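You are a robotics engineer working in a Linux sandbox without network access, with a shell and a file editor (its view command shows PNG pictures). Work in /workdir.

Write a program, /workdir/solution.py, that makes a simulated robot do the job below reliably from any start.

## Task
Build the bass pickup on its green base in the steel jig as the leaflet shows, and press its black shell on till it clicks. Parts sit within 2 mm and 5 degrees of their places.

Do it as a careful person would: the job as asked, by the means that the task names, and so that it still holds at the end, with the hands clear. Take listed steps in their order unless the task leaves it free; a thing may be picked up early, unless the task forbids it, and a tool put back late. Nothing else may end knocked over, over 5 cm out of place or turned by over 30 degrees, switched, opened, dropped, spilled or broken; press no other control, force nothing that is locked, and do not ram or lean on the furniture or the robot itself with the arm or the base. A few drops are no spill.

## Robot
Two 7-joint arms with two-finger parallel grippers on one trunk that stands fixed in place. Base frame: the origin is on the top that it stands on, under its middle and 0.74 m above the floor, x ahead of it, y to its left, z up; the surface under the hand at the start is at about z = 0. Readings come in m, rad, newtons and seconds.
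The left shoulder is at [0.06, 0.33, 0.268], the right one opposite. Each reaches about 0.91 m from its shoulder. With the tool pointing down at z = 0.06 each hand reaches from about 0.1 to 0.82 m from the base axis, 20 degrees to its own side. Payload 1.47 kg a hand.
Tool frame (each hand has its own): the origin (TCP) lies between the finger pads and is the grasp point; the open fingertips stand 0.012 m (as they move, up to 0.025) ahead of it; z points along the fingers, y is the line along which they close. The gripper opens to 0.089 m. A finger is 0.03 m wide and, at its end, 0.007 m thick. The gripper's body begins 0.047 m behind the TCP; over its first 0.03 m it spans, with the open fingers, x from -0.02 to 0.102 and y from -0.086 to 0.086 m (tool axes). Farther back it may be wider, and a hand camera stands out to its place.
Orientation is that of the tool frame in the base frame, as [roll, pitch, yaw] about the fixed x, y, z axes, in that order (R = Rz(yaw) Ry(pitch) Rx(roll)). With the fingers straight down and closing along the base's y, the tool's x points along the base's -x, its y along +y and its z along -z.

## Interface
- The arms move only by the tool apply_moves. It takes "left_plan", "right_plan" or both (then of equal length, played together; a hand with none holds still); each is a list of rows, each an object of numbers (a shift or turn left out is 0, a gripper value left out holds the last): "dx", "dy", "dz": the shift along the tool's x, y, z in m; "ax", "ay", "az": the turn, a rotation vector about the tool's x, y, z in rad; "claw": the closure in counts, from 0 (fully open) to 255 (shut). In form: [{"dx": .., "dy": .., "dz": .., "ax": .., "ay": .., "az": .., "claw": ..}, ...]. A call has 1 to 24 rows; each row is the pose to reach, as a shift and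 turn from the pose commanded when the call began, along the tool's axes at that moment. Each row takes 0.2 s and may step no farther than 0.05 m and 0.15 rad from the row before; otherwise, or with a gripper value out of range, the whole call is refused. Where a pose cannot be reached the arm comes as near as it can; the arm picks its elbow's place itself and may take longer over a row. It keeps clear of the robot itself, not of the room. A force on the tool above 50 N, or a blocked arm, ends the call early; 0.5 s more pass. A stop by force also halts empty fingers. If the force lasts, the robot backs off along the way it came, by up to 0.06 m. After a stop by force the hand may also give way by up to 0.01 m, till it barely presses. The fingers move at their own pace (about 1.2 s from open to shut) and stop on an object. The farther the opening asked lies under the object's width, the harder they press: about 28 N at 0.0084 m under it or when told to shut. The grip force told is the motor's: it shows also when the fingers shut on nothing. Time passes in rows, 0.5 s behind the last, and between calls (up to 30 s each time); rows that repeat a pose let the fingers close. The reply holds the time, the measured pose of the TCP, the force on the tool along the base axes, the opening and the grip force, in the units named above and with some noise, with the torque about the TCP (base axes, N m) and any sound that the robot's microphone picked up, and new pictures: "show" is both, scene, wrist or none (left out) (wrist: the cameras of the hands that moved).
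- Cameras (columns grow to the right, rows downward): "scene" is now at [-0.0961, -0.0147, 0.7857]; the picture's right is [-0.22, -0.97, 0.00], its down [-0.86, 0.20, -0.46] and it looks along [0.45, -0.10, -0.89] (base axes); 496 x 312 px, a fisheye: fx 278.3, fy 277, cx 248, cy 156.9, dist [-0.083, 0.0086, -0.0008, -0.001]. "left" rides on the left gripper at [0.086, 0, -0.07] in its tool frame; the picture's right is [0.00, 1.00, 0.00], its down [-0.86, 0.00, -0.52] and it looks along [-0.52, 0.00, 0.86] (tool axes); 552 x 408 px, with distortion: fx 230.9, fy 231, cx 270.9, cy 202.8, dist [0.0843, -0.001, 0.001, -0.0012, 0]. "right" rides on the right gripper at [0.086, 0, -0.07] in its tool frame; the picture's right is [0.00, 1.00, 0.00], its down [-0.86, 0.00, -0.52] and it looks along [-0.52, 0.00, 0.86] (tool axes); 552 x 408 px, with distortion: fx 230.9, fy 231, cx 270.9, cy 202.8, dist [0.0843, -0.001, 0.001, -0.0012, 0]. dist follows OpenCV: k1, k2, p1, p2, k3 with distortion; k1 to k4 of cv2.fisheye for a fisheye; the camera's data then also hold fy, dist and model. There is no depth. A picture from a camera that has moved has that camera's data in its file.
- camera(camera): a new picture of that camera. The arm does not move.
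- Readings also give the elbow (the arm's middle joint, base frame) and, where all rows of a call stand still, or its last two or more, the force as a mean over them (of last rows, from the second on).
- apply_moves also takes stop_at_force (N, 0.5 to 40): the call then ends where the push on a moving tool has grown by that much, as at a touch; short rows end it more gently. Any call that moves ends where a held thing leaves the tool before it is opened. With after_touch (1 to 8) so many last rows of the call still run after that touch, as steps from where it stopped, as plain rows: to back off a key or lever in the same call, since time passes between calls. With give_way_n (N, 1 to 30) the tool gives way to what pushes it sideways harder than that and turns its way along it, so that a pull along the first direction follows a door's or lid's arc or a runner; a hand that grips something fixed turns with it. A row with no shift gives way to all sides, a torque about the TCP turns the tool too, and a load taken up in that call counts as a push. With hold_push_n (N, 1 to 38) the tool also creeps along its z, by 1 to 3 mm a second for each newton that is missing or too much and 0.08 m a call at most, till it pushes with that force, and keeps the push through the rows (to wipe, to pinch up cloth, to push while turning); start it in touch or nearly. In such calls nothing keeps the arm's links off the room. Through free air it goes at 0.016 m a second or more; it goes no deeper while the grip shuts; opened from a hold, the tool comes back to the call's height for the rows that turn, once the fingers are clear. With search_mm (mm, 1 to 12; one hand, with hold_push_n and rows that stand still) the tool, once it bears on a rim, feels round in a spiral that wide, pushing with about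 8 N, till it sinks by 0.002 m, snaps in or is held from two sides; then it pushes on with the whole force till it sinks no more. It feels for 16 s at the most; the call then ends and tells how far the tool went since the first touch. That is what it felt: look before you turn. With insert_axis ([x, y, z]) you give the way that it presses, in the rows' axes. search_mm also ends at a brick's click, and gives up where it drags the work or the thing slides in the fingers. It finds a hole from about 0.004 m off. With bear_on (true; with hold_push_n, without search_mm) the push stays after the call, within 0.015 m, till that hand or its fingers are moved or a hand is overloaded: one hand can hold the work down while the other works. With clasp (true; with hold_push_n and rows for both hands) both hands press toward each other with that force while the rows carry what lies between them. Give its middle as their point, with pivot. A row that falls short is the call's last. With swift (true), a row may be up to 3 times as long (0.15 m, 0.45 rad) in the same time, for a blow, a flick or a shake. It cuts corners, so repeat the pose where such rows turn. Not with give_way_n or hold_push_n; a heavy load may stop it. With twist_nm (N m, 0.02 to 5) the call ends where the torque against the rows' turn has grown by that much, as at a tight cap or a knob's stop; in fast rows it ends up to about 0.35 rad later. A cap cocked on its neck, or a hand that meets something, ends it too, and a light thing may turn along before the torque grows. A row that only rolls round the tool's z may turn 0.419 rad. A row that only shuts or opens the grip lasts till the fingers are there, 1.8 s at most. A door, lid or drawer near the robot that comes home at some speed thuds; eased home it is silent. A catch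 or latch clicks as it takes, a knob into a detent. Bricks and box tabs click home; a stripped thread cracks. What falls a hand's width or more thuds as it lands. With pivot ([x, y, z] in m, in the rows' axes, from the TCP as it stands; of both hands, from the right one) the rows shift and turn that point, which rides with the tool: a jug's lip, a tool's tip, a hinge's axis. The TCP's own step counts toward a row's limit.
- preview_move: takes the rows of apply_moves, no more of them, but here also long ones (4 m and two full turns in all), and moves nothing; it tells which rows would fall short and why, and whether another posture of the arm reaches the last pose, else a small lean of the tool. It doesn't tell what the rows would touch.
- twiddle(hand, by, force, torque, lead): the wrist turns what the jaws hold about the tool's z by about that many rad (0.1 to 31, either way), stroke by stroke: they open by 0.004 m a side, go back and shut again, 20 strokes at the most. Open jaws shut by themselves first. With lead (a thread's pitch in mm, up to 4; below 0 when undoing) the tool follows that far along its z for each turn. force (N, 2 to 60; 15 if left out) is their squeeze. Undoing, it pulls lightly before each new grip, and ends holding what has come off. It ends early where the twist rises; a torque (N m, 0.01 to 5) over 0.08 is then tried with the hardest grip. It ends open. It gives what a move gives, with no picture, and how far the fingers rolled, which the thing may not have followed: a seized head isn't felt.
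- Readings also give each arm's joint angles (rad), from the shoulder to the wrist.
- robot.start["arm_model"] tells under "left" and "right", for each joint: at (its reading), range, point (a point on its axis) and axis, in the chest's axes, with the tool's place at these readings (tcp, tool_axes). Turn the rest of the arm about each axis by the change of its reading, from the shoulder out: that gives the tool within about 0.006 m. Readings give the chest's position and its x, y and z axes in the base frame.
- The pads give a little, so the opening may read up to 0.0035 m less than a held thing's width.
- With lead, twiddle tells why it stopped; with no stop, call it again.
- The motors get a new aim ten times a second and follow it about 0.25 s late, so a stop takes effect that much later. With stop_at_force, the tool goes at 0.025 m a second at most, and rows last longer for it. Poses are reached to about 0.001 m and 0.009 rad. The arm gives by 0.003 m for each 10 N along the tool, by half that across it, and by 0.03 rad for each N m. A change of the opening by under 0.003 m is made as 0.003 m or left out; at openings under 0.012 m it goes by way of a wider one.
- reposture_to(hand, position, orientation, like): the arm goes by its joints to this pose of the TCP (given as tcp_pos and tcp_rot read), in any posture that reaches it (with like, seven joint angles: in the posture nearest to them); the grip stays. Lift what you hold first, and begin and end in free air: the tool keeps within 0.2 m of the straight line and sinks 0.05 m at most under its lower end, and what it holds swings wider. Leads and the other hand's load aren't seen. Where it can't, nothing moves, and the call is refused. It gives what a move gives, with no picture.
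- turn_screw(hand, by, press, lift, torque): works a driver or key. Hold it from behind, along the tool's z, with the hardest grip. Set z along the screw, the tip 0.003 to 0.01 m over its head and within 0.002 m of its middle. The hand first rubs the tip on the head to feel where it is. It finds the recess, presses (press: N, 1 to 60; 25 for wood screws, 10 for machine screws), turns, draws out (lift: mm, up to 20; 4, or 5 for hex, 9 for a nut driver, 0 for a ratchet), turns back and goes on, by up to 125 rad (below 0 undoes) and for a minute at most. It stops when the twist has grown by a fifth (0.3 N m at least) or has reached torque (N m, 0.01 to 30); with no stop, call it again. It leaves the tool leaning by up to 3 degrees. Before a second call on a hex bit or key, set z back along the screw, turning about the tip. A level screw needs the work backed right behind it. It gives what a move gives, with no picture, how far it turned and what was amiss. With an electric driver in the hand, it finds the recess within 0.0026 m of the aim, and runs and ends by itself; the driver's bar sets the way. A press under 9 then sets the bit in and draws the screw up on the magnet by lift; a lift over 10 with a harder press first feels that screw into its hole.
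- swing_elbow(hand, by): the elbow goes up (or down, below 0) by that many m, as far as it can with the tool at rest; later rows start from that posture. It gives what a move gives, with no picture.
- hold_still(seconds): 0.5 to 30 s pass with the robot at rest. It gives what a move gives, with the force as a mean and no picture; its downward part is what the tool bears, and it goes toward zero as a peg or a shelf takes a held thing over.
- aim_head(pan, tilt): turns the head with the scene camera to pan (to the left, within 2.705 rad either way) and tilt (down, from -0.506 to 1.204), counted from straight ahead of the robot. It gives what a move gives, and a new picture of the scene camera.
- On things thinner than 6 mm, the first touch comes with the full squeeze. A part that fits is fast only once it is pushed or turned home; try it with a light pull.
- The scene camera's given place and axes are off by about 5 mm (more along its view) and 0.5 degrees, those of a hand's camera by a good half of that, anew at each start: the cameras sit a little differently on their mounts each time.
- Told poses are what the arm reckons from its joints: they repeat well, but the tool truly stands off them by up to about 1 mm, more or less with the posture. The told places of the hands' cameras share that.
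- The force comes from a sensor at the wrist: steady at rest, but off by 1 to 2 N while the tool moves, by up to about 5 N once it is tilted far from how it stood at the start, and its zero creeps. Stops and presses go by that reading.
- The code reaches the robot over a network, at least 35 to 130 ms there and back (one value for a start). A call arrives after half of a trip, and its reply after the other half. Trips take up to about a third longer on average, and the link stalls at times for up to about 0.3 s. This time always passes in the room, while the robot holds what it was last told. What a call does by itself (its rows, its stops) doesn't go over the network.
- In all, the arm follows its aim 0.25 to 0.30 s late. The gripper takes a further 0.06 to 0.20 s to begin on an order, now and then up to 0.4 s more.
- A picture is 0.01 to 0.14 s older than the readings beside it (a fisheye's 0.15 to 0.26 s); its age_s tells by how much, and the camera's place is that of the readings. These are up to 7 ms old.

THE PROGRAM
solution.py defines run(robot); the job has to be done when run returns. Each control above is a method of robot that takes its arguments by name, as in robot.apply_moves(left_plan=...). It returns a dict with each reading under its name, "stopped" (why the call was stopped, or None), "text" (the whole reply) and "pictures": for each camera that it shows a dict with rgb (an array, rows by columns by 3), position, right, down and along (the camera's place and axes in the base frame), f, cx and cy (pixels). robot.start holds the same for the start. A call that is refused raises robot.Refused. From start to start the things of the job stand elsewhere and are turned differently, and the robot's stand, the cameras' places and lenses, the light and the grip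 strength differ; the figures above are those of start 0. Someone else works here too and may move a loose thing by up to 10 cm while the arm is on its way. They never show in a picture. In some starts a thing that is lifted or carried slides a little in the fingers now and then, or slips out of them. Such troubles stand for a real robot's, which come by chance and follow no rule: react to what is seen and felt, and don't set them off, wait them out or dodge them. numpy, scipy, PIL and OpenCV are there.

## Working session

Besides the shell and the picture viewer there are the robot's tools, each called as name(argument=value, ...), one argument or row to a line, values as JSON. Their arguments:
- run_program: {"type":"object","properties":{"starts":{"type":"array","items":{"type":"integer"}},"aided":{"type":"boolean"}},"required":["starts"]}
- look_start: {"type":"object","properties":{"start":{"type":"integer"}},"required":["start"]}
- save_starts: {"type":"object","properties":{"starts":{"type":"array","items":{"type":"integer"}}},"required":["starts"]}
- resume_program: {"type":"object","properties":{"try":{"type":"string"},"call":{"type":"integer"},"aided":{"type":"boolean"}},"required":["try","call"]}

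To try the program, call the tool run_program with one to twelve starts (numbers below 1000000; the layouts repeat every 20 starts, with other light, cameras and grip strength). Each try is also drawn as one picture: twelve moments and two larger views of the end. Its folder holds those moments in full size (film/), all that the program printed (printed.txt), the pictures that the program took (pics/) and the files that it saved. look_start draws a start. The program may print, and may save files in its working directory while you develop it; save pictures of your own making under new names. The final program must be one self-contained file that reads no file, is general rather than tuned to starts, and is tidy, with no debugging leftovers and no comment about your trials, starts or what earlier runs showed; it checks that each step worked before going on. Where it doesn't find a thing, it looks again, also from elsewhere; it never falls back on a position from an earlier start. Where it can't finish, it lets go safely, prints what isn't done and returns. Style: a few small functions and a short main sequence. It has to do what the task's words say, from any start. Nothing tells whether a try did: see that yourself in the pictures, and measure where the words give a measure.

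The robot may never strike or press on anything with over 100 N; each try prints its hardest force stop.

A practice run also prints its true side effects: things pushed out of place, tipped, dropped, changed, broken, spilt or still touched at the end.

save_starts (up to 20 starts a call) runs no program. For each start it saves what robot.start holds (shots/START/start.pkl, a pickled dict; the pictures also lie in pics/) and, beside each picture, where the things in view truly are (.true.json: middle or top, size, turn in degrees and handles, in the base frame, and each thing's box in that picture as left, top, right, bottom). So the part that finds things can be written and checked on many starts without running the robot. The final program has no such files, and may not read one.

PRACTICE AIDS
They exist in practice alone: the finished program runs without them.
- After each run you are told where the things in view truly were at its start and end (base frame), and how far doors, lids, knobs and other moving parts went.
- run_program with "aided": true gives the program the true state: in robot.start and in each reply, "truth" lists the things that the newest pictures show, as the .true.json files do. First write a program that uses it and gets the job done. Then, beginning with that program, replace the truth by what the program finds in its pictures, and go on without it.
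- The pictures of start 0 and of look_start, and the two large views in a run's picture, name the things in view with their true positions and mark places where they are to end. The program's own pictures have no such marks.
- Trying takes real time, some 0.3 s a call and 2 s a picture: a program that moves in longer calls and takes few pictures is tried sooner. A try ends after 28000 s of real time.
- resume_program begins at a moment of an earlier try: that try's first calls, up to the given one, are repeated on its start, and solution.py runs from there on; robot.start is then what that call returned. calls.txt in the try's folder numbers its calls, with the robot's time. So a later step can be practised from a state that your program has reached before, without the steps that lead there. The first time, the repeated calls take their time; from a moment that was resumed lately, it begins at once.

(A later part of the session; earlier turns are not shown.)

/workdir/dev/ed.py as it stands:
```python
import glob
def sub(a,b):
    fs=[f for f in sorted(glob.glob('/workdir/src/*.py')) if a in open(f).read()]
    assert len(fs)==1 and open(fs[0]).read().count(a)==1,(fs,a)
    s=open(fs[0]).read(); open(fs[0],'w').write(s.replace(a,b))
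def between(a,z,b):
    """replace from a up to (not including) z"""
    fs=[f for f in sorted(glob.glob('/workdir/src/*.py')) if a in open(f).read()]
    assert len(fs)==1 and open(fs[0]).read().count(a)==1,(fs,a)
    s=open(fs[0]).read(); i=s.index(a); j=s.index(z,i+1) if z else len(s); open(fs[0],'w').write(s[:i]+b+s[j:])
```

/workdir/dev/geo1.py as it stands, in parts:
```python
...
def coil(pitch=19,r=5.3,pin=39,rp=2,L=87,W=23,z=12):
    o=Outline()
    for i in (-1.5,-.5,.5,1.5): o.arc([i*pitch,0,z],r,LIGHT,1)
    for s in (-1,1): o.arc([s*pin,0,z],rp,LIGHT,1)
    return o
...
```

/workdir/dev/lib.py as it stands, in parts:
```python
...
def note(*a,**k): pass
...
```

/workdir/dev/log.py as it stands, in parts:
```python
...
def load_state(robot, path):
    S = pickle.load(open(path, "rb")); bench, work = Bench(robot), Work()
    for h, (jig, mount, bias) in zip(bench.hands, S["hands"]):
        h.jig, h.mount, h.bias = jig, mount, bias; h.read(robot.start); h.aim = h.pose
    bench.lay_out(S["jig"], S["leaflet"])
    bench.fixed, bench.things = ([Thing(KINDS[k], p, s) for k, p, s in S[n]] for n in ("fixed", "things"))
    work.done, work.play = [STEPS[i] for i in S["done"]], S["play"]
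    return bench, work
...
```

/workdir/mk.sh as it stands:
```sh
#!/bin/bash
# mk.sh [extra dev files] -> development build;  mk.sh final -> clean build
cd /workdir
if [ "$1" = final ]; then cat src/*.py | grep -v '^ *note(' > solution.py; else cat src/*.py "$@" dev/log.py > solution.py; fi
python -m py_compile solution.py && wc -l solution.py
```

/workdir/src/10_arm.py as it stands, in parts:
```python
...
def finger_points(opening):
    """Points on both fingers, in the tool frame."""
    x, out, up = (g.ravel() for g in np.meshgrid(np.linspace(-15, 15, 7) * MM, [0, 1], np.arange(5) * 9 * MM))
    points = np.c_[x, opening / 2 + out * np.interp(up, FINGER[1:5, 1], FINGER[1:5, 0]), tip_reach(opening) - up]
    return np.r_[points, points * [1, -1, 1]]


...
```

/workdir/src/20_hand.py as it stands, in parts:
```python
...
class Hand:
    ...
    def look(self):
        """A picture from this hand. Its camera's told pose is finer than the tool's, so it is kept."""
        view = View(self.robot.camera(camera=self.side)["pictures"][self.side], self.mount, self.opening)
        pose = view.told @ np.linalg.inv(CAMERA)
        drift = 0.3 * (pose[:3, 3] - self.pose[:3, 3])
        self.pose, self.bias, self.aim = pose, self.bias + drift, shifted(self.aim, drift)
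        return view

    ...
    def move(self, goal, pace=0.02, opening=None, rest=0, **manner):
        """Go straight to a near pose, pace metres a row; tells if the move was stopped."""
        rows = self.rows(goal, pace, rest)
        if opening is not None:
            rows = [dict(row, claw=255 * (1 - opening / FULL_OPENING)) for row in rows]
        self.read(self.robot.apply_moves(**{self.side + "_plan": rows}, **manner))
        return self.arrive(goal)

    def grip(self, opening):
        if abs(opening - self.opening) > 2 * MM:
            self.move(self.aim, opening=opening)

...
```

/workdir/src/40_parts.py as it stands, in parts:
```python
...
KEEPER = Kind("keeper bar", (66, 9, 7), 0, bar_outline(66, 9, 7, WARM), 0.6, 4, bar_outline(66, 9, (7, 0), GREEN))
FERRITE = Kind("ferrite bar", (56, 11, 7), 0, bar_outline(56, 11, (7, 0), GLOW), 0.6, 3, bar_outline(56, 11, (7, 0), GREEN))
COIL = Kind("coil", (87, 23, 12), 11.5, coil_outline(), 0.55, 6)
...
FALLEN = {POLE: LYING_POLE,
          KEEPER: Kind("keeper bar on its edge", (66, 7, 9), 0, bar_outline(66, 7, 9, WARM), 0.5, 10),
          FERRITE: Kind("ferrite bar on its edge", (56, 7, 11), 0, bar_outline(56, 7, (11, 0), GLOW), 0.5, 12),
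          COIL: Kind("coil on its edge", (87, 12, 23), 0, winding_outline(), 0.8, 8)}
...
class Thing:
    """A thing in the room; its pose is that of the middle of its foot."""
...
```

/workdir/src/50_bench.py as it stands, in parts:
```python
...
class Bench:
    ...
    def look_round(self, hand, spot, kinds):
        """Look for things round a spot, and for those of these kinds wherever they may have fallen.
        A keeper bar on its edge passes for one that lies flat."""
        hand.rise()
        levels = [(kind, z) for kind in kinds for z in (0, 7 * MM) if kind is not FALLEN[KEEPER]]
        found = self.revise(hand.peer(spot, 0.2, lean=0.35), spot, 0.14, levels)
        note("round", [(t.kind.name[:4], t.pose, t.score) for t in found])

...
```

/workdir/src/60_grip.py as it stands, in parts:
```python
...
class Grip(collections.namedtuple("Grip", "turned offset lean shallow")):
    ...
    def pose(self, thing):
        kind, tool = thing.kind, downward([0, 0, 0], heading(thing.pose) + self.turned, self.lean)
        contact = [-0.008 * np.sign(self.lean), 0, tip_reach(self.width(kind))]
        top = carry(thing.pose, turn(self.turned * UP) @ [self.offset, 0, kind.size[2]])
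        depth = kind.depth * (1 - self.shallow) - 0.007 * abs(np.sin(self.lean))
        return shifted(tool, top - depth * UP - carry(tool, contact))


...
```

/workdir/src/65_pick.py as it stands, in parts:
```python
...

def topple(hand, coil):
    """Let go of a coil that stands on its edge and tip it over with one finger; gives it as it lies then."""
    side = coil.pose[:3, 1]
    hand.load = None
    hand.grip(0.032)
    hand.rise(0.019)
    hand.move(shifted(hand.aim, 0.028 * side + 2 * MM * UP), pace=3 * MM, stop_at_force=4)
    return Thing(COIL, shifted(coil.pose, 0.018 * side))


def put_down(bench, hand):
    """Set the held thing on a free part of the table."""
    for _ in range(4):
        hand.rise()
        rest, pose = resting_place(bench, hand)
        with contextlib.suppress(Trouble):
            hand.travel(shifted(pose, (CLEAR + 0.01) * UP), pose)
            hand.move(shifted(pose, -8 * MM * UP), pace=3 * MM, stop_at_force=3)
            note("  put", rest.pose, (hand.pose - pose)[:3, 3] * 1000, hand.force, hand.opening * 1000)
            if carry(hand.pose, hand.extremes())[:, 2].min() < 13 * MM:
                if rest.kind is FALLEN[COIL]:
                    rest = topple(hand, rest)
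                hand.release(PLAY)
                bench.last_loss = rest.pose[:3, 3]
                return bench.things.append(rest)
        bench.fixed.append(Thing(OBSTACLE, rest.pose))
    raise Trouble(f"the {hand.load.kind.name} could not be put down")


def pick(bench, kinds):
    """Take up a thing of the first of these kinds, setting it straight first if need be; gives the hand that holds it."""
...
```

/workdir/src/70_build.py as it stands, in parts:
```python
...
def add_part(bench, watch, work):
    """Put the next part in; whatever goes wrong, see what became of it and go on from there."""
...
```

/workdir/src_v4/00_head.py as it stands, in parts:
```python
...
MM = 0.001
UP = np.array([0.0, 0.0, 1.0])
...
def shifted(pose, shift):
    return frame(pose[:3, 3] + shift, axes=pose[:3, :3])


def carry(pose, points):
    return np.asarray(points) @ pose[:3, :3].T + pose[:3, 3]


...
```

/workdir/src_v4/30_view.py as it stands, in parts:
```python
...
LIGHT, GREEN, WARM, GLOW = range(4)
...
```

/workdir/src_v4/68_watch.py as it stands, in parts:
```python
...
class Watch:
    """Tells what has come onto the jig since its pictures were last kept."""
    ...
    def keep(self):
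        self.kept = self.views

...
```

```bash
cd /workdir; for s in 107 111; do awk '/STEP 2/{f=1} /STEP 3/{f=0} f' runs/035_start$s/log.txt | cut -c1-170; done; grep -h "fit <" runs/03[0-5]*/log.txt | awk '$(NF-8)>1 || $(NF-7)>1' | head -0; grep -h -E "^[0-9]+   fit" runs/03[0-5]*/log.txt | grep -vE "> [0-9.]+ 1 " | cut -c1-140; python dev/sum.py 035 100 5
```

```text
124 STEP 2 ferrite bar
127 pick ferrite bar right <262.0 152.4 14.0|0.0 0.0 96.0> 0.89 0.00 0 0.00 0
132   fit <261.4 151.5 14.0|-0.0 -0.0 97.6> 0.72 1 TRUE [-1.5 -0.4 -0.0] yaw 0 tilt 0
135   down [0.1 -1.1 -0.3] [-0.5 -0.5 -0.1] False
136 !! the fingers missed the ferrite bar
141   lost [([0.262, 0.15, 0.018], 0.014, -83.0, 0)]
148   shows 2 0.04 TRUE [158.6 28.3 0.4] yaw 7 tilt 0
148   stray ferrite bar <218.5 87.6 0.8|0.0 -2.8 -87.1> -0.00 TRUE [-59.4 46.6 16.1] yaw 4 tilt 0
154 round ((ferr <261.8 150.0 14.0|0.0 0.0 96.0> 0.88))
156 pick ferrite bar left <262.8 149.5 14.0|0.0 0.0 96.0> 0.91 0.00 0 0.00 0
161   fit <262.7 149.8 13.6|0.1 -1.6 97.3> 0.98 34 TRUE [0.3 0.7 0.4] yaw -0 tilt 0
164   down [0.2 0.1 -3.2] [-0.1 -0.3 0.0] False
168   put <160.0 140.9 0.0|0.0 0.0 142.3> [0.1 0.2 0.5] [0.8 -0.1 1.0] 10.80
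173 pick ferrite bar left <159.5 141.9 0.0|0.0 0.0 141.0> 0.83 0.00 0 0.00 0
178   fit <159.8 141.3 0.0|-0.0 -0.0 142.4> 0.71 1 TRUE [1.0 -0.1 -0.0] yaw -0 tilt 0
181   down [0.2 0.4 -0.3] [0.4 -0.5 0.2] False
185   load <-0.1 -0.0 -0.4|0.0 -1.3 0.0> 0.58 TRUE [-0.7 -1.1 0.4] yaw 0 tilt 0
185   base <-1.0 -0.9 -0.0|0.0 -0.0 -0.1> 0.72 TRUE [0.9 0.2 11.8] yaw -0 tilt 0
187   miss [-0.4 0.1 -0.0] TRUE [-0.1 0.2 5.3] yaw -0 tilt 1
188   in 17.70 17.57 [0.5 -0.2 0.4] True
198   shows 2 1.00 TRUE [-1.9 -0.9 1.2] yaw -0 tilt 0
201   touch -0.63 4 False
202   base <-0.0 0.5 -0.0|0.0 -0.0 0.1> 0.70 TRUE [1.0 -0.4 12.8] yaw -0 tilt 0
122 STEP 2 ferrite bar
125 pick ferrite bar right <268.0 154.0 14.0|0.0 0.0 78.0> 0.89 0.00 0 0.00 0
130   fit <267.7 153.0 14.0|0.0 -0.0 80.0> 0.71 1 TRUE [1.0 -0.2 0.0] yaw -0 tilt 0
133   down [0.3 0.2 -0.4] [0.1 0.0 0.7] False
137   load <0.7 0.0 -0.4|-0.0 -1.0 -0.0> 0.46 TRUE [0.9 -0.4 -0.2] yaw -0 tilt 0
137   base <1.4 -0.8 -0.0|0.0 0.0 0.0> 0.72 TRUE [-2.0 1.3 11.7] yaw 0 tilt 0
139   miss [-0.7 -0.4 -0.0] TRUE [0.9 -1.3 6.2] yaw 0 tilt 1
141   miss [0.4 0.7 -0.0] TRUE [-0.1 -0.3 6.2] yaw 0 tilt 1
143   miss [0.3 -0.8 -0.0] TRUE [0.9 -0.3 5.2] yaw 0 tilt 1
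145   miss [-0.6 0.5 -0.0] TRUE [-0.0 -1.3 5.2] yaw 0 tilt 1
147   in 17.73 17.53 [0.2 0.1 1.3] True
156   shows 2 1.00 TRUE [1.0 -1.3 0.2] yaw 0 tilt 14
159   touch 1.85 4 False
168   shows 2 1.00 TRUE [2.0 -1.3 0.2] yaw 0 tilt 0
171   touch -0.21 4 False
172   base <0.2 0.3 -0.0|0.0 0.0 0.1> 0.68 TRUE [-0.7 0.2 11.7] yaw 0 tilt 0
77   fit <358.0 244.4 14.9|0.0 -0.7 98.5> 0.81 25 TRUE [-0.4 0.1 -0.9] yaw 0 tilt 0
82   fit <358.1 244.4 14.9|0.0 -0.7 98.8> 0.86 33 TRUE [-0.4 0.1 -0.9] yaw 0 tilt 0
115   fit <302.7 239.7 14.4|-0.0 -3.0 99.6> 0.42 25 TRUE [-5.1 -110.0 -0.1] yaw -1 tilt 0
120   fit <302.9 238.9 13.1|-0.0 -3.0 99.9> 0.44 32 TRUE [-4.9 -109.9 1.1] yaw -1 tilt 0
153   fit <412.7 253.2 14.8|-0.0 0.3 98.7> 0.94 25 TRUE [-0.1 0.7 -0.8] yaw 0 tilt 0
159   fit <412.6 253.2 14.5|-0.0 -0.5 98.8> 0.90 33 TRUE [-0.1 0.6 -0.5] yaw 0 tilt 0
86   fit <351.3 256.6 13.7|-0.0 -0.6 69.1> 0.74 25 TRUE [0.0 -1.8 0.3] yaw -0 tilt 0
91   fit <351.3 256.7 13.9|0.0 -0.7 69.0> 0.94 32 TRUE [-0.0 -1.8 0.1] yaw -0 tilt 0
131   fit <402.6 236.8 13.8|0.0 0.7 69.1> 0.88 25 TRUE [0.7 -1.2 0.2] yaw -0 tilt 0
136   fit <402.5 236.9 14.1|0.0 0.7 69.1> 0.76 32 TRUE [0.7 -1.3 -0.1] yaw -0 tilt 0
176   fit <300.0 275.9 14.0|-0.0 -1.7 69.4> 0.86 25 TRUE [0.5 -0.9 0.0] yaw -0 tilt 0
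181   fit <300.2 276.5 13.9|-0.0 2.3 69.3> 0.83 34 TRUE [-0.2 -0.9 0.1] yaw -0 tilt 0
70   fit <298.8 166.2 14.0|0.1 2.0 69.8> 0.60 15 TRUE [0.5 1.0 0.0] yaw -2 tilt 0
76   fit <298.3 166.8 13.0|0.1 -0.1 68.7> 0.56 32 TRUE [0.0 0.4 1.0] yaw -1 tilt 0
113   fit <246.8 186.8 14.0|-0.0 -0.8 69.2> 0.55 25 TRUE [0.2 -0.1 -0.0] yaw -1 tilt 0
118   fit <246.5 187.4 13.2|0.0 -0.8 68.4> 0.57 32 TRUE [-0.2 -0.6 0.8] yaw -0 tilt 0
157   fit <196.0 206.8 12.9|-0.1 2.1 68.3> 0.82 25 TRUE [0.7 1.4 1.1] yaw -0 tilt 0
162   fit <196.0 207.0 13.7|-0.0 1.1 67.9> 0.74 32 TRUE [0.5 1.3 0.3] yaw 0 tilt 0
80   fit <326.0 133.1 13.5|-0.0 0.8 72.3> 0.65 25 TRUE [-0.7 -1.3 0.5] yaw -0 tilt 0
85   fit <326.2 133.1 14.2|-0.0 0.8 72.7> 0.66 32 TRUE [-0.8 -1.1 -0.2] yaw -1 tilt 0
117   fit <379.3 114.4 14.6|0.0 0.4 72.6> 0.68 25 TRUE [0.4 0.5 -0.6] yaw -1 tilt 0
122   fit <379.2 114.4 14.3|0.0 0.4 72.9> 0.64 33 TRUE [0.6 0.4 -0.3] yaw -1 tilt 0
160   fit <273.8 149.6 14.1|-0.0 -3.7 72.2> 0.94 25 TRUE [-0.5 -0.4 -0.1] yaw -0 tilt 0
165   fit <273.8 150.2 13.4|0.0 2.1 72.3> 0.81 33 TRUE [-1.1 -0.5 0.5] yaw -0 tilt 0
85   fit <222.8 255.7 14.6|0.0 -0.9 60.2> 0.92 25 TRUE [0.8 -0.9 -0.6] yaw 1 tilt 0
91   fit <222.7 255.9 14.7|0.0 -0.6 60.4> 0.92 33 TRUE [0.7 -1.1 -0.7] yaw 1 tilt 0
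148   fit <272.0 229.2 13.4|-0.0 1.3 60.4> 0.65 25 TRUE [-0.2 -0.2 0.6] yaw 1 tilt 0
153   fit <272.7 228.9 13.1|-0.0 0.4 60.6> 0.64 31 TRUE [-0.2 0.7 0.9] yaw 0 tilt 0
190   fit <177.0 283.8 15.9|0.0 0.5 60.0> 0.50 25 TRUE [-87.7 -63.4 -16.6] yaw -38 tilt 0
195   fit <177.0 283.7 15.7|0.0 0.5 60.4> 0.50 34 TRUE [-88.1 -62.8 -16.4] yaw -38 tilt 0
85   fit <290.5 253.8 13.7|-0.0 -1.2 63.0> 0.63 25 TRUE [-0.1 0.5 0.3] yaw -0 tilt 0
90   fit <290.8 253.7 14.0|-0.0 -1.2 63.6> 0.74 32 TRUE [-0.1 0.9 -0.0] yaw -1 tilt 0
127   fit <339.7 229.4 15.7|0.1 -0.3 63.4> 0.78 25 TRUE [-0.7 0.4 -1.7] yaw -0 tilt 0
132   fit <339.0 228.6 13.6|0.1 0.5 63.6> 0.70 34 TRUE [0.4 0.2 0.4] yaw -1 tilt 0
171   fit <241.4 278.8 14.6|-0.0 3.9 63.3> 0.91 25 TRUE [-0.8 0.0 -0.7] yaw -0 tilt 0
176   fit <241.6 279.0 13.6|0.0 0.8 62.9> 0.81 33 TRUE [-1.2 0.1 0.4] yaw 0 tilt 0
86   fit <300.1 251.1 13.3|-0.1 0.4 68.1> 0.66 25 TRUE [1.2 -0.5 0.7] yaw 1 tilt 0
91   fit <300.2 251.3 13.8|-0.1 0.4 68.5> 0.63 32 TRUE [0.9 -0.5 0.3] yaw 0 tilt 0
124   fit <251.3 271.0 14.6|-0.0 0.6 68.8> 0.61 25 TRUE [-0.4 1.2 -0.7] yaw 0 tilt 0
132   fit <250.7 270.7 12.8|-0.0 0.6 69.6> 0.59 33 TRUE [0.0 0.8 1.2] yaw -1 tilt 0
169   fit <197.8 290.6 14.1|-0.1 3.9 68.2> 0.79 25 TRUE [0.4 -0.1 -0.1] yaw 1 tilt 0
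177   fit <197.3 290.6 14.0|-0.1 -4.7 68.6> 0.95 33 TRUE [0.6 -0.5 -0.1] yaw 0 tilt 0
88   fit <221.0 221.5 13.8|0.1 0.4 73.8> 0.63 25 TRUE [-0.2 -1.1 0.2] yaw 0 tilt 0
93   fit <221.1 221.6 13.9|0.1 0.4 74.0> 0.63 32 TRUE [-0.3 -1.1 0.1] yaw -0 tilt 0
126   fit <275.9 206.7 15.5|0.1 -0.4 73.9> 0.72 25 TRUE [-1.0 0.7 -1.5] yaw 0 tilt 0
132   fit <276.0 206.6 15.2|0.1 -0.4 74.6> 0.68 34 TRUE [-0.9 0.8 -1.2] yaw -1 tilt 0
88   fit <286.6 181.3 13.1|0.0 -0.3 84.6> 0.72 25 TRUE [-0.5 1.6 0.9] yaw 0 tilt 0
93   fit <286.7 181.2 13.6|0.0 -0.3 84.3> 0.69 31 TRUE [-0.4 1.7 0.4] yaw 1 tilt 0
128   fit <341.4 175.6 14.5|0.0 1.5 84.5> 0.72 25 TRUE [-0.7 1.3 -0.5] yaw 0 tilt 0
133   fit <341.2 175.9 13.8|0.0 -0.1 84.5> 0.74 33 TRUE [-1.0 1.1 0.2] yaw 0 tilt 0
172   fit <231.5 185.8 14.2|0.1 -3.0 84.5> 1.00 25 TRUE [0.1 0.5 -0.2] yaw 1 tilt 0
177   fit <231.7 186.1 13.7|0.1 2.3 84.7> 0.82 33 TRUE [-0.2 0.6 0.3] yaw 0 tilt 0
73   fit <145.4 153.1 15.6|0.0 1.9 93.7> 0.72 25 TRUE [7.5 -6.1 -1.4] yaw 0 tilt 0
78   fit <145.2 155.0 15.5|0.0 1.9 93.5> 0.16 33 TRUE [5.6 -6.2 -1.3] yaw 0 tilt 0
108   fit <199.6 170.4 16.0|-0.1 -2.3 94.4> 0.79 25 TRUE [-5.8 -4.9 -1.8] yaw -0 tilt 0
114   fit <199.9 170.8 14.8|-0.1 -2.3 94.4> 0.01 34 TRUE [-6.2 -4.7 -0.6] yaw -0 tilt 0
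139   fit <210.4 168.7 9.8|-0.0 0.0 93.7> 0.21 25 TRUE [-3.4 5.6 4.2] yaw 0 tilt 0
193   fit <96.6 151.4 13.9|0.0 4.0 93.3> 0.35 15 TRUE [6.5 -53.9 0.6] yaw -10 tilt 0
199   fit <96.5 151.3 13.8|0.1 4.0 94.3> 0.41 32 TRUE [5.6 -54.1 0.7] yaw -11 tilt 0
229   fit <98.3 161.9 11.7|-0.0 11.0 96.0> 0.22 15 TRUE [-6.6 -51.4 1.0] yaw -13 tilt 0
235   fit <100.7 162.3 13.8|0.0 0.8 96.8> 0.38 28 TRUE [-7.2 -48.8 0.2] yaw -14 tilt 0
262   fit <149.8 160.7 13.3|0.0 0.0 83.4> 0.57 25 TRUE [0.3 -0.2 0.7] yaw -0 tilt 0
268   fit <149.9 161.3 13.9|0.0 0.0 83.3> 0.63 32 TRUE [-0.3 -0.2 0.1] yaw -0 tilt 0
72   fit <370.4 165.9 13.5|0.0 0.0 96.6> 0.49 32 TRUE [-0.9 -0.5 0.5] yaw 1 tilt 0
132   fit <175.6 283.8 14.0|0.0 0.0 60.1> 0.95 34 TRUE [-0.5 -0.8 0.0] yaw 1 tilt 0
131   fit <332.9 175.9 13.9|0.0 0.0 83.7> 0.56 32 TRUE [0.2 -1.1 0.1] yaw 0 tilt 0
161   fit <262.7 149.8 13.6|0.1 -1.6 97.3> 0.98 34 TRUE [0.3 0.7 0.4] yaw -0 tilt 0
035_start106 | 0:v1.0 t0.1 | 1:v1.0 t0.1 | 2:v1.0 t0.4 | 3:v1.0 t0.2 | 4:v1.0 t0.0 
   5:v1.0 t-0.1 | 6:v1.0 t-0.3 | 7:v0.1 v0.9 t-0.4 | 8:in+7.9 S24.5 v0.9 t-0.5 | 9:LOAD0.35 v1.0 t-0.3 | 10:LOAD0.38 in+9.4 S24.1 v1.0 t-0.2 | 11:LOAD0.39 v1.0 t-0.5 | 12:v0.9 t-0.1 | 13:in+3.6 S17.4 v0.8 t1.0 t1.3 t0.2* t0.1*
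   [7] 295 !! the pole piece is no longer under the hand
   [7] 307   stray pole piece <243.6 70.7 13.6|0.0 0.0 21.8> 0.14 TRUE [13.7 -61.1 8.4] yaw 82 tilt 0
035_start107 | 0:in+2.4 S14.6 v1.0 t-0.9 | 1:in+3.3 S15.6 v1.0 t-0.6 | 2:v0.0 v1.0 t-0.6 | 3:v1.0 t-0.6 | 4:in+5.9 S27.1 v1.0 t-0.6 
   5:in+10.4 S23.8 v0.9 t-0.5 | 6:in+11.1 S23.0 v0.9 t-0.6 | 7:v0.9 t-0.5 | 8:in+10.8 S23.2 v0.9 t-0.6 | 9:v1.0 t-0.5 | 10:v0.9 t-0.7 | 11:v1.0 t-0.7 | 12:v1.0 t-0.6 | 13:S15.9 v0.8 t1.0 t1.0 t-0.2* t-0.1*
   [2] 136 !! the fingers missed the ferrite bar
   [2] 168   put <160.0 140.9 0.0|0.0 0.0 142.3> [0.1 0.2 0.5] [0.8 -0.1 1.0] 10.80
035_start109 | 0:v1.0 t-0.4 | 1:v1.0 t-0.4 | 2:v1.0 t1.4 v1.0 t1.6 v1.0 t-0.2 | 3:v1.0 t-0.4 | 4:v1.0 t0.0 
   5:v1.0 t-0.5 | 6:v0.9 t-0.7 | 7:v0.9 t-0.6 | 8:v0.8 t-0.5 | 9:LOAD0.17 v1.0 t-0.7 | 10:v1.0 t-0.6 | 11:v1.0 t-0.8 | 12:v0.9 t-0.5 | 13:in+18.1 S15.1 v0.8 t1.1 t1.0 t-0.3* t-0.1*
035_start111 | 0:in+2.9 S15.3 v1.0 t-0.1 | 1:in+3.1 S14.8 v1.0 t-0.3 | 2:v1.0 t1.9 v1.0 t-0.2 | 3:v1.0 t0.1 | 4:v1.0 t0.2 
   5:v1.0 t0.0 | 6:v0.9 t-0.2 | 7:v0.9 t0.1 | 8:in+2.7 S24.9 v0.9 t-0.0 | 9:v0.9 t-0.2 | 10:in+7.8 S24.4 v0.8 t0.0 | 11:LOAD0.34 v1.0 t-0.0 | 12:v1.0 t0.0 | 13:v0.8 t1.8 t1.6 t0.5* t0.6*
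   [6] 270   REFUSED reposture_to it found no way there; nothing moved
```

```bash
cd /workdir; ls runs/035_start106/state_*; grep STEP runs/035_start106/log.txt | head -6; ls dev/*.py | tr '\n' ' '; cd dev; cat > e5.py <<'EOF'
from ed import *
sub('''(7, 0), GLOW), 0.6, 3, ''','''(7, 0), GLOW), 0.6, 3.6, ''')
EOF
python e5.py; N=$(grep "STEP 3" ../runs/035_start106/log.txt | cut -d' ' -f1); cat > x_edge.py <<EOF
def run(robot):
    bench, work = load_state(robot, "/workdir/runs/035_start106/state_$N.pkl")
    watch = Watch(bench); watch.look(); watch.keep()
    for _ in range(2): add_part(bench, watch, work)
EOF
cd ..; ./mk.sh dev/x_edge.py
```

```text
runs/035_start106/state_132.pkl
runs/035_start106/state_163.pkl
runs/035_start106/state_194.pkl
runs/035_start106/state_225.pkl
runs/035_start106/state_256.pkl
runs/035_start106/state_287.pkl
runs/035_start106/state_345.pkl
runs/035_start106/state_384.pkl
runs/035_start106/state_415.pkl
runs/035_start106/state_455.pkl
runs/035_start106/state_486.pkl
runs/035_start106/state_517.pkl
runs/035_start106/state_61.pkl
runs/035_start106/state_96.pkl
61 STEP 0 keeper bar
96 STEP 1 keeper bar
132 STEP 2 ferrite bar
163 STEP 3 coil
194 STEP 4 coil
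225 STEP 5 pole piece
dev/acc.py dev/base.py dev/cal.py dev/cal2.py dev/cal3.py dev/cam.py dev/ce.py dev/clean.py dev/crop.py dev/e1.py dev/e2.py dev/e3.py dev/e4.py dev/ed.py dev/ex1.py dev/ex10.py dev/ex11.py dev/ex2.py dev/ex3.py dev/ex4.py dev/ex5.py dev/ex6.py dev/ex7.py dev/ex8.py dev/ex9.py dev/exp.py dev/fake.py dev/fe.py dev/fe2.py dev/gaps.py dev/geo1.py dev/geo2.py dev/geo3.py dev/geofit.py dev/kin.py dev/leaf.py dev/leaf2.py dev/lib.py dev/lo.py dev/log.py dev/lp.py dev/lp2.py dev/lp3.py dev/mont.py dev/sc.py dev/see.py dev/see2.py dev/sing.py dev/srch.py dev/st.py dev/st2.py dev/st3.py dev/steep.py dev/steep2.py dev/sum.py dev/t1.py dev/t10.py dev/t11.py dev/t12.py dev/t13.py dev/t14.py dev/t15.py dev/t16.py dev/t2.py dev/t3.py dev/t4.py dev/t5.py dev/t6.py dev/t7.py dev/t8.py dev/t9.py dev/t_edge.py dev/t_edge2.py dev/t_rest.py dev/torture.py dev/tr.py 1594 solution.py
```

resume_program(
  try="034_start106",
  call=186,
  aided=true,
)

```text
start 106: the program ran to its end; ended at 696 s after 219 calls; force stops 0; side effects: none; picture: runs/036_start106/film.png
truly, at the start (base frame, m): ferrite bar middle [0.309, 0.161, 0.018], turned -78.0 degrees; keeper bar middle [0.363, 0.173, 0.018], turned -78.0 degrees; keeper bar middle [0.417, 0.184, 0.018], turned -78.0 degrees; pickup coil middle [0.279, -0.215, 0.006], turned 77.0 degrees; pickup coil middle [0.189, -0.084, 0.006], turned -122.0 degrees; pole piece middle [0.305, -0.316, 0.008], turned -75.0 degrees; pole piece middle [0.357, -0.117, 0.008], turned -50.0 degrees; pole piece middle [0.364, -0.027, 0.008], turned 24.0 degrees; pole piece middle [0.467, -0.331, 0.008], turned -110.0 degrees; pickup shell middle [0.421, -0.006, 0.011], turned 103.0 degrees; leaflet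 middle [0.599, -0.053, 0.133], turned -96.0 degrees; pickup base middle [0.291, -0.01, 0.023], turned -90.0 degrees; ribbed board middle [0.363, 0.173, 0.007], turned -78.0 degrees; pole stand middle [0.416, -0.21, 0.006], turned -90.0 degrees
truly, at the end (base frame, m): keeper bar middle [0.303, -0.009, 0.018], turned 89.0 degrees; keeper bar middle [0.279, -0.009, 0.018], turned 89.0 degrees; pickup coil middle [0.279, -0.01, 0.028], turned -91.0 degrees; pickup coil middle [0.303, -0.01, 0.028], turned 89.0 degrees; pole piece middle [0.233, 0.103, 0.008], turned 109.0 degrees; pole piece middle [0.213, -0.156, 0.008], turned 0.0 degrees; pole piece middle [0.305, -0.316, 0.008], turned -75.0 degrees; pole piece middle [0.357, -0.117, 0.008], turned -50.0 degrees; pole piece middle [0.364, -0.027, 0.008], turned 24.0 degrees; pole piece middle [0.165, -0.184, 0.008], turned 78.0 degrees; pickup shell middle [0.421, -0.006, 0.011], turned 103.0 degrees; pickup base middle [0.291, -0.01, 0.023], turned -91.0 degrees; ribbed board middle [0.363, 0.173, 0.007], turned -78.0 degrees; pole stand middle [0.416, -0.21, 0.006], turned -90.0 degrees; leaflet middle [0.599, -0.053, 0.133], turned -96.0 degrees; chrome plate middle [0.366, 0.61, 0.035], turned -90.0 degrees
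the coil is no longer at [ 0.19  -0.083  0.   ]
the coil is no longer at [ 0.146 -0.072  0.   ]
the coil is no longer at [ 0.174 -0.095  0.   ]
the coil is no longer at [ 0.146 -0.073  0.   ]
the coil is no longer at [ 0.146 -0.072  0.   ]
the coil is no longer at [ 0.174 -0.095  0.   ]
the coil on its edge is not in the fingers
calls 219 pics 57 cpu 47
```

```bash
cd /workdir; cut -c1-210 runs/036_start106/log.txt
```

```text
6 STEP 3 coil
8 !! the coil is no longer at [ 0.19  -0.083  0.   ]
10 round ((coil <191.5 -88.6 0.0|0.0 0.0 51.0> 0.95) (pole <214.0 -153.1 0.0|0.0 0.0 0.0> 0.78) (pole <166.0 -181.6 0.0|0.0 0.0 0.0> 0.77) (pole <296.5 -133.6 0.0|0.0 0.0 0.0> 0.73))
12 pick coil on its edge right <189.5 -89.1 0.0|0.0 0.0 51.0> 0.94 0.00 0 0.00 0
17   fit <190.2 -88.5 -0.3|-0.0 0.0 51.5> 0.75 1 TRUE [-38.6 -59.9 0.3] yaw -51 tilt 0
20   down [-0.1 0.4 -0.4] [0.0 0.0 -0.1] False
24   put <160.0 -83.6 0.0|0.0 0.0 51.4> [0.5 0.2 0.1] [0.0 0.0 0.3] 11.80
32 !! the coil is no longer at [ 0.146 -0.072  0.   ]
34 round ((coil <147.9 -70.4 0.0|0.0 0.0 51.0> 0.96) (pole <165.9 -181.4 0.0|0.0 0.0 0.0> 0.78) (pole <213.9 -152.9 0.0|0.0 0.0 0.0> 0.76))
36 pick coil on its edge right <148.9 -69.4 0.0|0.0 0.0 51.0> 0.95 180.00 0 0.00 0
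41   fit <148.0 -69.8 -0.2|-0.0 -0.0 52.3> 0.69 1 TRUE [-28.4 -104.1 0.2] yaw -52 tilt 0
44   down [0.1 -0.1 0.3] [-0.1 0.1 0.3] False
48   put <160.0 -83.6 0.0|0.0 0.0 -128.0> [-0.2 1.1 -0.2] [0.2 -0.3 0.6] 11.80
56 !! the coil is no longer at [ 0.174 -0.095  0.   ]
58 round ((coil <173.2 -94.2 0.0|0.0 0.0 51.0> 0.95) (pole <213.7 -154.2 0.0|0.0 0.0 0.0> 0.89) (pole <165.7 -182.7 0.0|0.0 0.0 0.0> 0.84) (pole <296.2 -133.2 0.0|0.0 0.0 0.0> 0.80))
60 pick coil on its edge right <172.7 -94.7 0.0|0.0 0.0 51.0> 0.92 0.00 0 0.00 0
65   fit <172.8 -95.1 -0.1|-0.0 0.0 52.2> 0.60 1 TRUE [-23.5 -69.1 0.0] yaw -52 tilt 0
68   down [0.1 0.5 -0.6] [0.2 0.3 -0.1] False
72   put <160.0 -83.6 0.0|0.0 0.0 52.0> [0.0 0.5 -0.2] [0.0 0.4 0.6] 11.80
80 !! the coil is no longer at [ 0.146 -0.073  0.   ]
82 round ((coil <146.3 -72.0 0.0|0.0 0.0 51.0> 0.95) (pole <165.8 -183.0 0.0|0.0 0.0 0.0> 0.77) (pole <213.8 -154.5 0.0|0.0 0.0 0.0> 0.76))
84 pick coil right <279.0 -214.1 0.0|0.0 0.0 78.0> 0.89 180.00 0 0.00 0
89   fit <279.7 -214.2 1.0|0.0 0.0 77.1> 1.00 1 TRUE [-1.0 0.5 -1.0] yaw -0 tilt 0
92   down [-0.4 0.3 -0.7] [0.1 0.0 0.1] False
96   load <1.9 -0.0 -1.4|0.0 -0.9 0.1> 1.00 TRUE [-1.5 0.4 -3.8] yaw -0 tilt 0
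96   base <-0.0 0.7 -0.1|-0.0 0.0 -0.2> 0.88 TRUE [1.4 -0.6 11.8] yaw -0 tilt 0
98   miss [0.2 -0.6 0.0] TRUE [-2.4 0.7 11.3] yaw -0 tilt 1
100   miss [0.3 -0.2 0.0] TRUE [-2.4 0.7 11.3] yaw -0 tilt 1
101   in 24.05 21.50 [0.2 1.0 0.6] True
102   search 23.58 [-1.7 1.3] [-0.4 0.5 4.7] 
111   shows 3 0.98 TRUE [-1.4 0.7 0.3] yaw -1 tilt 0
114   touch 0.26 4 False
115   base <0.2 -0.0 -0.0|-0.0 0.0 -0.8> 0.65 TRUE [1.2 0.1 11.7] yaw -0 tilt 0
115 STEP 4 coil
118 pick coil on its edge right <145.8 -72.5 0.0|0.0 0.0 51.0> 0.87 0.00 0 0.00 0
123   fit <146.6 -71.6 1.0|-0.0 0.0 51.5> 0.57 1 TRUE [-24.7 -104.5 -1.0] yaw -51 tilt 0
126   down [-0.6 -0.4 -0.0] [-0.1 0.1 -0.2] False
130   put <160.0 -83.6 0.0|0.0 0.0 51.5> [-0.1 0.4 0.8] [0.0 -0.1 0.8] 11.80
138 !! the coil is no longer at [ 0.146 -0.072  0.   ]
140 round ((coil <144.9 -71.9 0.0|0.0 0.0 51.0> 0.96) (pole <165.9 -181.4 0.0|0.0 0.0 0.0> 0.77) (pole <213.9 -152.9 0.0|0.0 0.0 0.0> 0.76))
142 pick coil on its edge right <145.9 -70.9 0.0|0.0 0.0 51.0> 0.95 180.00 0 -10.44 0
147   fit <145.4 -71.5 -0.4|0.0 -0.0 51.5> 0.74 1 TRUE [-24.1 -105.5 0.4] yaw -52 tilt 0
150   down [-0.4 0.1 0.2] [0.1 0.0 -0.2] False
154   put <160.0 -83.6 0.0|0.0 0.0 -128.5> [-0.2 0.4 -0.3] [-0.2 0.4 0.4] 11.80
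162 !! the coil is no longer at [ 0.174 -0.095  0.   ]
164 round ((coil <173.1 -94.3 0.0|0.0 0.0 51.0> 0.95) (pole <213.6 -154.3 0.0|0.0 0.0 0.0> 0.88) (pole <165.6 -182.8 0.0|0.0 0.0 0.0> 0.84) (pole <296.1 -133.3 0.0|0.0 0.0 0.0> 0.78))
166 pick coil on its edge right <174.1 -94.8 0.0|0.0 0.0 51.0> 0.96 180.00 0 0.00 0
171   fit <173.7 -94.2 -0.2|-0.0 -0.0 51.4> 0.69 1 TRUE [-23.8 -69.3 0.2] yaw -51 tilt 0
174   down [-0.6 0.3 0.3] [0.1 0.2 -0.1] False
176   opening 0.00 <173.8 -93.2 76.1|179.9 0.0 -128.6> stopped in row 5 (right hand): the held 
176 !! the coil on its edge is not in the fingers
180   lost [([0.279, -0.01, 0.028], 0.022, -91.0, 0), ([0.186, -0.107, 0.006], 0.0, -136.0, 0)]
187   shows 4 0.04 TRUE [-1.3 24.0 0.2] yaw -0 tilt 0
187   stray coil <203.5 -67.7 3.3|17.4 3.5 -30.0> 0.14 TRUE [4.6 -41.7 9.9] yaw 74 tilt 0
189 round ((coil <186.3 -104.7 0.0|0.0 0.0 45.0> 0.89) (pole <213.3 -154.2 0.0|0.0 0.0 0.0> 0.87) (pole <165.3 -182.7 0.0|0.0 0.0 0.0> 0.83) (pole <295.8 -133.2 0.0|0.0 0.0 0.0> 0.81))
191 pick coil right <187.3 -105.2 0.0|0.0 0.0 45.0> 0.92 180.00 0 0.00 0
196   fit <187.0 -105.3 0.5|0.0 -0.0 43.8> 0.97 1 TRUE [-1.9 -0.5 -0.5] yaw 0 tilt 0
199   down [-0.3 -0.1 -0.1] [0.1 0.3 -0.2] False
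203   load <0.4 0.0 0.2|-0.0 -0.1 0.2> 1.00 TRUE [-1.0 0.2 -0.0] yaw 0 tilt 0
203   base <0.1 0.4 0.0|-0.0 0.0 -0.7> 0.69 TRUE [1.3 -0.3 11.7] yaw -1 tilt 0
205   miss [0.0 0.5 0.0] TRUE [-1.2 0.4 14.3] yaw -1 tilt 0
206   in 28.21 28.10 [-0.4 0.3 0.6] True
215   shows 4 0.98 TRUE [-1.2 0.4 0.3] yaw -1 tilt 0
218   touch 0.24 4 False
219   base <0.0 -0.2 0.1|-0.0 0.0 -0.8> 0.67 TRUE [1.3 0.3 11.6] yaw -0 tilt 0
```

```bash
cd /workdir/dev; cat > e6.py <<'EOF'
from ed import *
between('''def topple(hand, coil):''','''def put_down(''','''def topple(hand, coil):
    """Let go of a coil that stands on its edge and tip it over with a rising finger; gives it as it lies then."""
    side = coil.pose[:3, 1]
    hand.load = None
    hand.grip(0.028)
    hand.move(shifted(hand.aim, 0.028 * side + 0.011 * UP), pace=2 * MM, stop_at_force=4)
    return Thing(COIL, shifted(coil.pose, 0.02 * side))


''')
EOF
python e6.py; cd ..; ./mk.sh dev/x_edge.py
```

```text
1593 solution.py
```

resume_program(
  try="034_start106",
  call=186,
  aided=true,
)

```text
start 106: the program ran to its end; ended at 980 s after 377 calls; force stops 0; side effects: none; picture: runs/037_start106/film.png
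truly, at the start (base frame, m): ferrite bar middle [0.309, 0.161, 0.018], turned -78.0 degrees; keeper bar middle [0.363, 0.173, 0.018], turned -78.0 degrees; keeper bar middle [0.417, 0.184, 0.018], turned -78.0 degrees; pickup coil middle [0.279, -0.215, 0.006], turned 77.0 degrees; pickup coil middle [0.189, -0.084, 0.006], turned -122.0 degrees; pole piece middle [0.305, -0.316, 0.008], turned -75.0 degrees; pole piece middle [0.357, -0.117, 0.008], turned -50.0 degrees; pole piece middle [0.364, -0.027, 0.008], turned 24.0 degrees; pole piece middle [0.467, -0.331, 0.008], turned -110.0 degrees; pickup shell middle [0.421, -0.006, 0.011], turned 103.0 degrees; leaflet middle [0.599, -0.053, 0.133], turned -96.0 degrees; pickup base middle [0.291, -0.01, 0.023], turned -90.0 degrees; ribbed board middle [0.363, 0.173, 0.007], turned -78.0 degrees; pole stand middle [0.416, -0.21, 0.006], turned -90.0 degrees
truly, at the end (base frame, m): keeper bar middle [0.304, -0.009, 0.018], turned 90.0 degrees; keeper bar middle [0.28, -0.009, 0.018], turned 90.0 degrees; pickup coil middle [0.279, -0.009, 0.028], turned -90.0 degrees; pickup coil middle [0.304, -0.009, 0.028], turned -90.0 degrees; pole piece middle [0.233, 0.103, 0.008], turned 109.0 degrees; pole piece middle [0.213, -0.156, 0.008], turned 0.0 degrees; pole piece middle [0.305, -0.316, 0.008], turned -75.0 degrees; pole piece middle [0.357, -0.117, 0.008], turned -50.0 degrees; pole piece middle [0.364, -0.027, 0.008], turned 24.0 degrees; pole piece middle [0.165, -0.184, 0.008], turned 78.0 degrees; pickup shell middle [0.421, -0.006, 0.011], turned 103.0 degrees; pickup base middle [0.292, -0.01, 0.023], turned -90.0 degrees; ribbed board middle [0.363, 0.173, 0.007], turned -78.0 degrees; pole stand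 middle [0.416, -0.21, 0.006], turned -90.0 degrees; leaflet middle [0.599, -0.053, 0.133], turned -96.0 degrees; rusty plate middle [0.366, 0.8, 0.019], turned 0.0 degrees
the coil is no longer at [ 0.19  -0.083  0.   ]
the coil is no longer at [ 0.144 -0.071  0.   ]
the coil is no longer at [0.18  0.044 0.   ]
the coil is no longer at [0.14  0.065 0.   ]
the coil is no longer at [ 0.14 -0.06  0.  ]
the coil does not come to lie straight
the coil is no longer at [0.18  0.143 0.   ]
the coil is no longer at [0.14  0.015 0.   ]
the coil is no longer at [ 0.18  -0.032  0.   ]
the coil is no longer at [ 0.165 -0.036  0.   ]
the coil does not come to lie straight
the coil on its edge is not in the fingers
calls 377 pics 91 cpu 79
```

```bash
cd /workdir; cut -c1-170 runs/037_start106/log.txt | head -40
```

```text
6 STEP 3 coil
8 !! the coil is no longer at [ 0.19  -0.083  0.   ]
10 round ((coil <191.5 -88.6 0.0|0.0 0.0 51.0> 0.95) (pole <214.0 -153.1 0.0|0.0 0.0 0.0> 0.78) (pole <166.0 -181.6 0.0|0.0 0.0 0.0> 0.77) (pole <296.5 -133.6 0.0|0.0 0.0
12 pick coil on its edge right <189.5 -89.1 0.0|0.0 0.0 51.0> 0.93 0.00 0 0.00 0
17   fit <190.6 -88.3 0.5|0.0 0.0 51.0> 0.64 1 TRUE [-38.5 -60.0 -0.5] yaw -51 tilt 0
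20   down [-0.3 0.5 -0.3] [0.0 -0.2 -0.2] False
24   put <160.0 -83.6 0.0|0.0 0.0 51.1> [0.1 0.6 0.6] [0.0 -0.1 0.6] 11.80
31 !! the coil is no longer at [ 0.144 -0.071  0.   ]
33 round ((coil <152.4 -78.0 0.0|0.0 0.0 51.0> 0.95) (pole <165.9 -181.5 0.0|0.0 0.0 0.0> 0.76) (pole <212.4 -153.0 0.0|0.0 0.0 0.0> 0.74))
35 pick coil on its edge right <153.4 -77.0 0.0|0.0 0.0 51.0> 0.96 180.00 0 0.00 0
40   fit <153.6 -76.6 -0.3|0.0 -0.0 51.7> 0.77 1 TRUE [-25.5 -95.8 0.3] yaw -52 tilt 0
43   down [-0.3 0.4 0.0] [0.2 0.0 0.1] False
47   put <160.0 41.4 0.0|0.0 0.0 -83.5> [-0.1 0.4 -0.4] [0.0 0.1 0.2] 11.80
54 !! the coil is no longer at [0.18  0.044 0.   ]
57 round ((coil <172.9 42.7 0.0|0.0 0.0 96.0> 0.96) (pole <232.9 104.2 0.0|0.0 0.0 0.0> 0.81))
60 pick coil on its edge right <172.4 42.2 0.0|0.0 0.0 96.0> 0.84 0.00 0 0.00 0
65   fit <172.5 42.4 0.1|0.0 0.0 95.5> 0.57 1 TRUE [54.5 -66.0 -0.1] yaw 14 tilt 0
68   down [-0.0 0.1 -0.4] [0.0 0.3 0.0] False
72   put <160.0 66.4 0.0|0.0 0.0 95.4> [0.2 0.6 -0.1] [0.4 0.2 0.3] 11.80
79 !! the coil is no longer at [0.14  0.065 0.   ]
82 round ((coil <151.1 66.5 0.0|0.0 0.0 96.0> 0.95) (pole <232.1 104.0 0.0|0.0 0.0 0.0> 0.74))
85 pick coil on its edge right <149.1 66.0 0.0|0.0 0.0 93.0> 0.86 0.00 0 0.00 0
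90   fit <149.8 66.3 1.4|0.0 0.0 94.6> 0.54 1 TRUE [29.9 -85.8 -1.4] yaw 14 tilt 0
93   down [0.2 0.7 -0.2] [0.1 0.3 -0.2] False
97   put <160.0 -58.6 0.0|0.0 0.0 94.7> [0.0 0.5 1.3] [0.0 -0.2 0.5] 11.80
105 !! the coil is no longer at [ 0.14 -0.06  0.  ]
108 round ((coil <154.1 -58.2 0.0|0.0 0.0 93.0> 0.95) (pole <164.6 -182.7 0.0|0.0 0.0 0.0> 0.75) (pole <212.6 -152.7 0.0|0.0 0.0 0.0> 0.72))
110 pick coil on its edge right <153.6 -57.2 0.0|0.0 0.0 93.0> 0.86 180.00 0 0.00 0
115   fit <153.5 -57.9 1.4|0.0 -0.0 95.3> 0.62 1 TRUE [-103.2 -50.3 -1.3] yaw 85 tilt 0
118   down [-0.2 0.3 -0.2] [0.1 -0.1 -0.2] False
122   put <160.0 41.4 0.0|0.0 0.0 -84.9> [-0.1 -0.7 1.2] [0.1 0.3 0.7] 11.80
126 !! the coil does not come to lie straight
130   lost [([0.279, -0.215, 0.006], 0.0, 77.0, 0), ([0.169, 0.039, 0.012], 0.0, -85.0, 90)]
137   shows 3 0.04 TRUE [48.2 109.2 -22.2] yaw 5 tilt 90
137   stray coil <204.8 -74.3 4.6|-25.9 -2.8 38.9> 0.24 TRUE [42.9 102.5 42.4] yaw 56 tilt 90
153 round ((coil <168.9 38.1 0.0|0.0 0.0 93.0> 0.96) (pole <233.4 101.1 0.0|0.0 0.0 0.0> 0.78))
158 pick coil left <279.0 -215.6 0.0|0.0 0.0 75.0> 0.89 0.00 0 0.00 0
163   fit <279.0 -215.9 0.1|-0.0 0.0 76.5> 0.97 1 TRUE [0.9 0.2 -0.1] yaw 1 tilt 0
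166   down [0.5 0.3 -0.2] [0.7 -0.1 -0.1] False
170   load <-0.4 -0.1 0.2|0.0 -0.1 -0.2> 0.97 TRUE [-0.4 -0.1 -0.6] yaw -0 tilt 0
```

```bash
cd /workdir/dev; cat > x_top.py <<'EOF'
FALLEN[COIL].depth = 0.015
def topple(hand, coil):
    side = coil.pose[:3, 1]
    hand.load = None
    hand.grip(0.028)
    for i in range(9):
        hand.look(); note("top", carry(hand.pose, finger_points(hand.opening))[:, 2].min() * 1000, hand.pose, hand.force, true=(COIL, coil.pose))
        hand.move(shifted(hand.aim, 0.005 * side + 0.0018 * UP), pace=2 * MM)
    raise SystemExit
def run(robot):
    bench, work = load_state(robot, "/workdir/runs/035_start106/state_163.pkl")
    bench.look_round(bench.hands[0], np.array([.19, -.085, 0]), (COIL, FALLEN[COIL]))
    with contextlib.suppress(SystemExit):
        pick(bench, (COIL, FALLEN[COIL]))
EOF
cd ..; ./mk.sh dev/x_top.py
```

```text
1603 solution.py
```

resume_program(
  try="034_start106",
  call=186,
  aided=true,
)

```text
start 106: the program ran to its end; ended at 359 s after 35 calls; force stops 0; side effects: none; picture: runs/038_start106/film.png
truly, at the start (base frame, m): ferrite bar middle [0.309, 0.161, 0.018], turned -78.0 degrees; keeper bar middle [0.363, 0.173, 0.018], turned -78.0 degrees; keeper bar middle [0.417, 0.184, 0.018], turned -78.0 degrees; pickup coil middle [0.279, -0.215, 0.006], turned 77.0 degrees; pickup coil middle [0.189, -0.084, 0.006], turned -122.0 degrees; pole piece middle [0.305, -0.316, 0.008], turned -75.0 degrees; pole piece middle [0.357, -0.117, 0.008], turned -50.0 degrees; pole piece middle [0.364, -0.027, 0.008], turned 24.0 degrees; pole piece middle [0.467, -0.331, 0.008], turned -110.0 degrees; pickup shell middle [0.421, -0.006, 0.011], turned 103.0 degrees; leaflet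 middle [0.599, -0.053, 0.133], turned -96.0 degrees; pickup base middle [0.291, -0.01, 0.023], turned -90.0 degrees; ribbed board middle [0.363, 0.173, 0.007], turned -78.0 degrees; pole stand middle [0.416, -0.21, 0.006], turned -90.0 degrees
truly, at the end (base frame, m): ferrite bar middle [0.292, -0.01, 0.019], turned 90.0 degrees; keeper bar middle [0.304, -0.009, 0.019], turned 90.0 degrees; pickup coil middle [0.134, -0.062, 0.012], turned -129.0 degrees; pole piece middle [0.213, -0.156, 0.008], turned 0.0 degrees; pole piece middle [0.165, -0.184, 0.008], turned 78.0 degrees; pickup shell middle [0.421, -0.006, 0.011], turned 103.0 degrees; pickup base middle [0.291, -0.01, 0.023], turned -90.0 degrees; chrome plate middle [0.366, 0.61, 0.035], turned -90.0 degrees; pole stand middle [0.416, -0.21, 0.006], turned -90.0 degrees; ribbed board middle [0.363, 0.173, 0.007], turned -78.0 degrees; rusty plate middle [0.366, 0.8, 0.019], turned 0.0 degrees; scrap tray middle [0.366, 0.41, 0.014], turned -90.0 degrees; plate rest middle [0.366, 0.8, 0.009], turned -90.0 degrees
calls 35 pics 13 cpu 5
```

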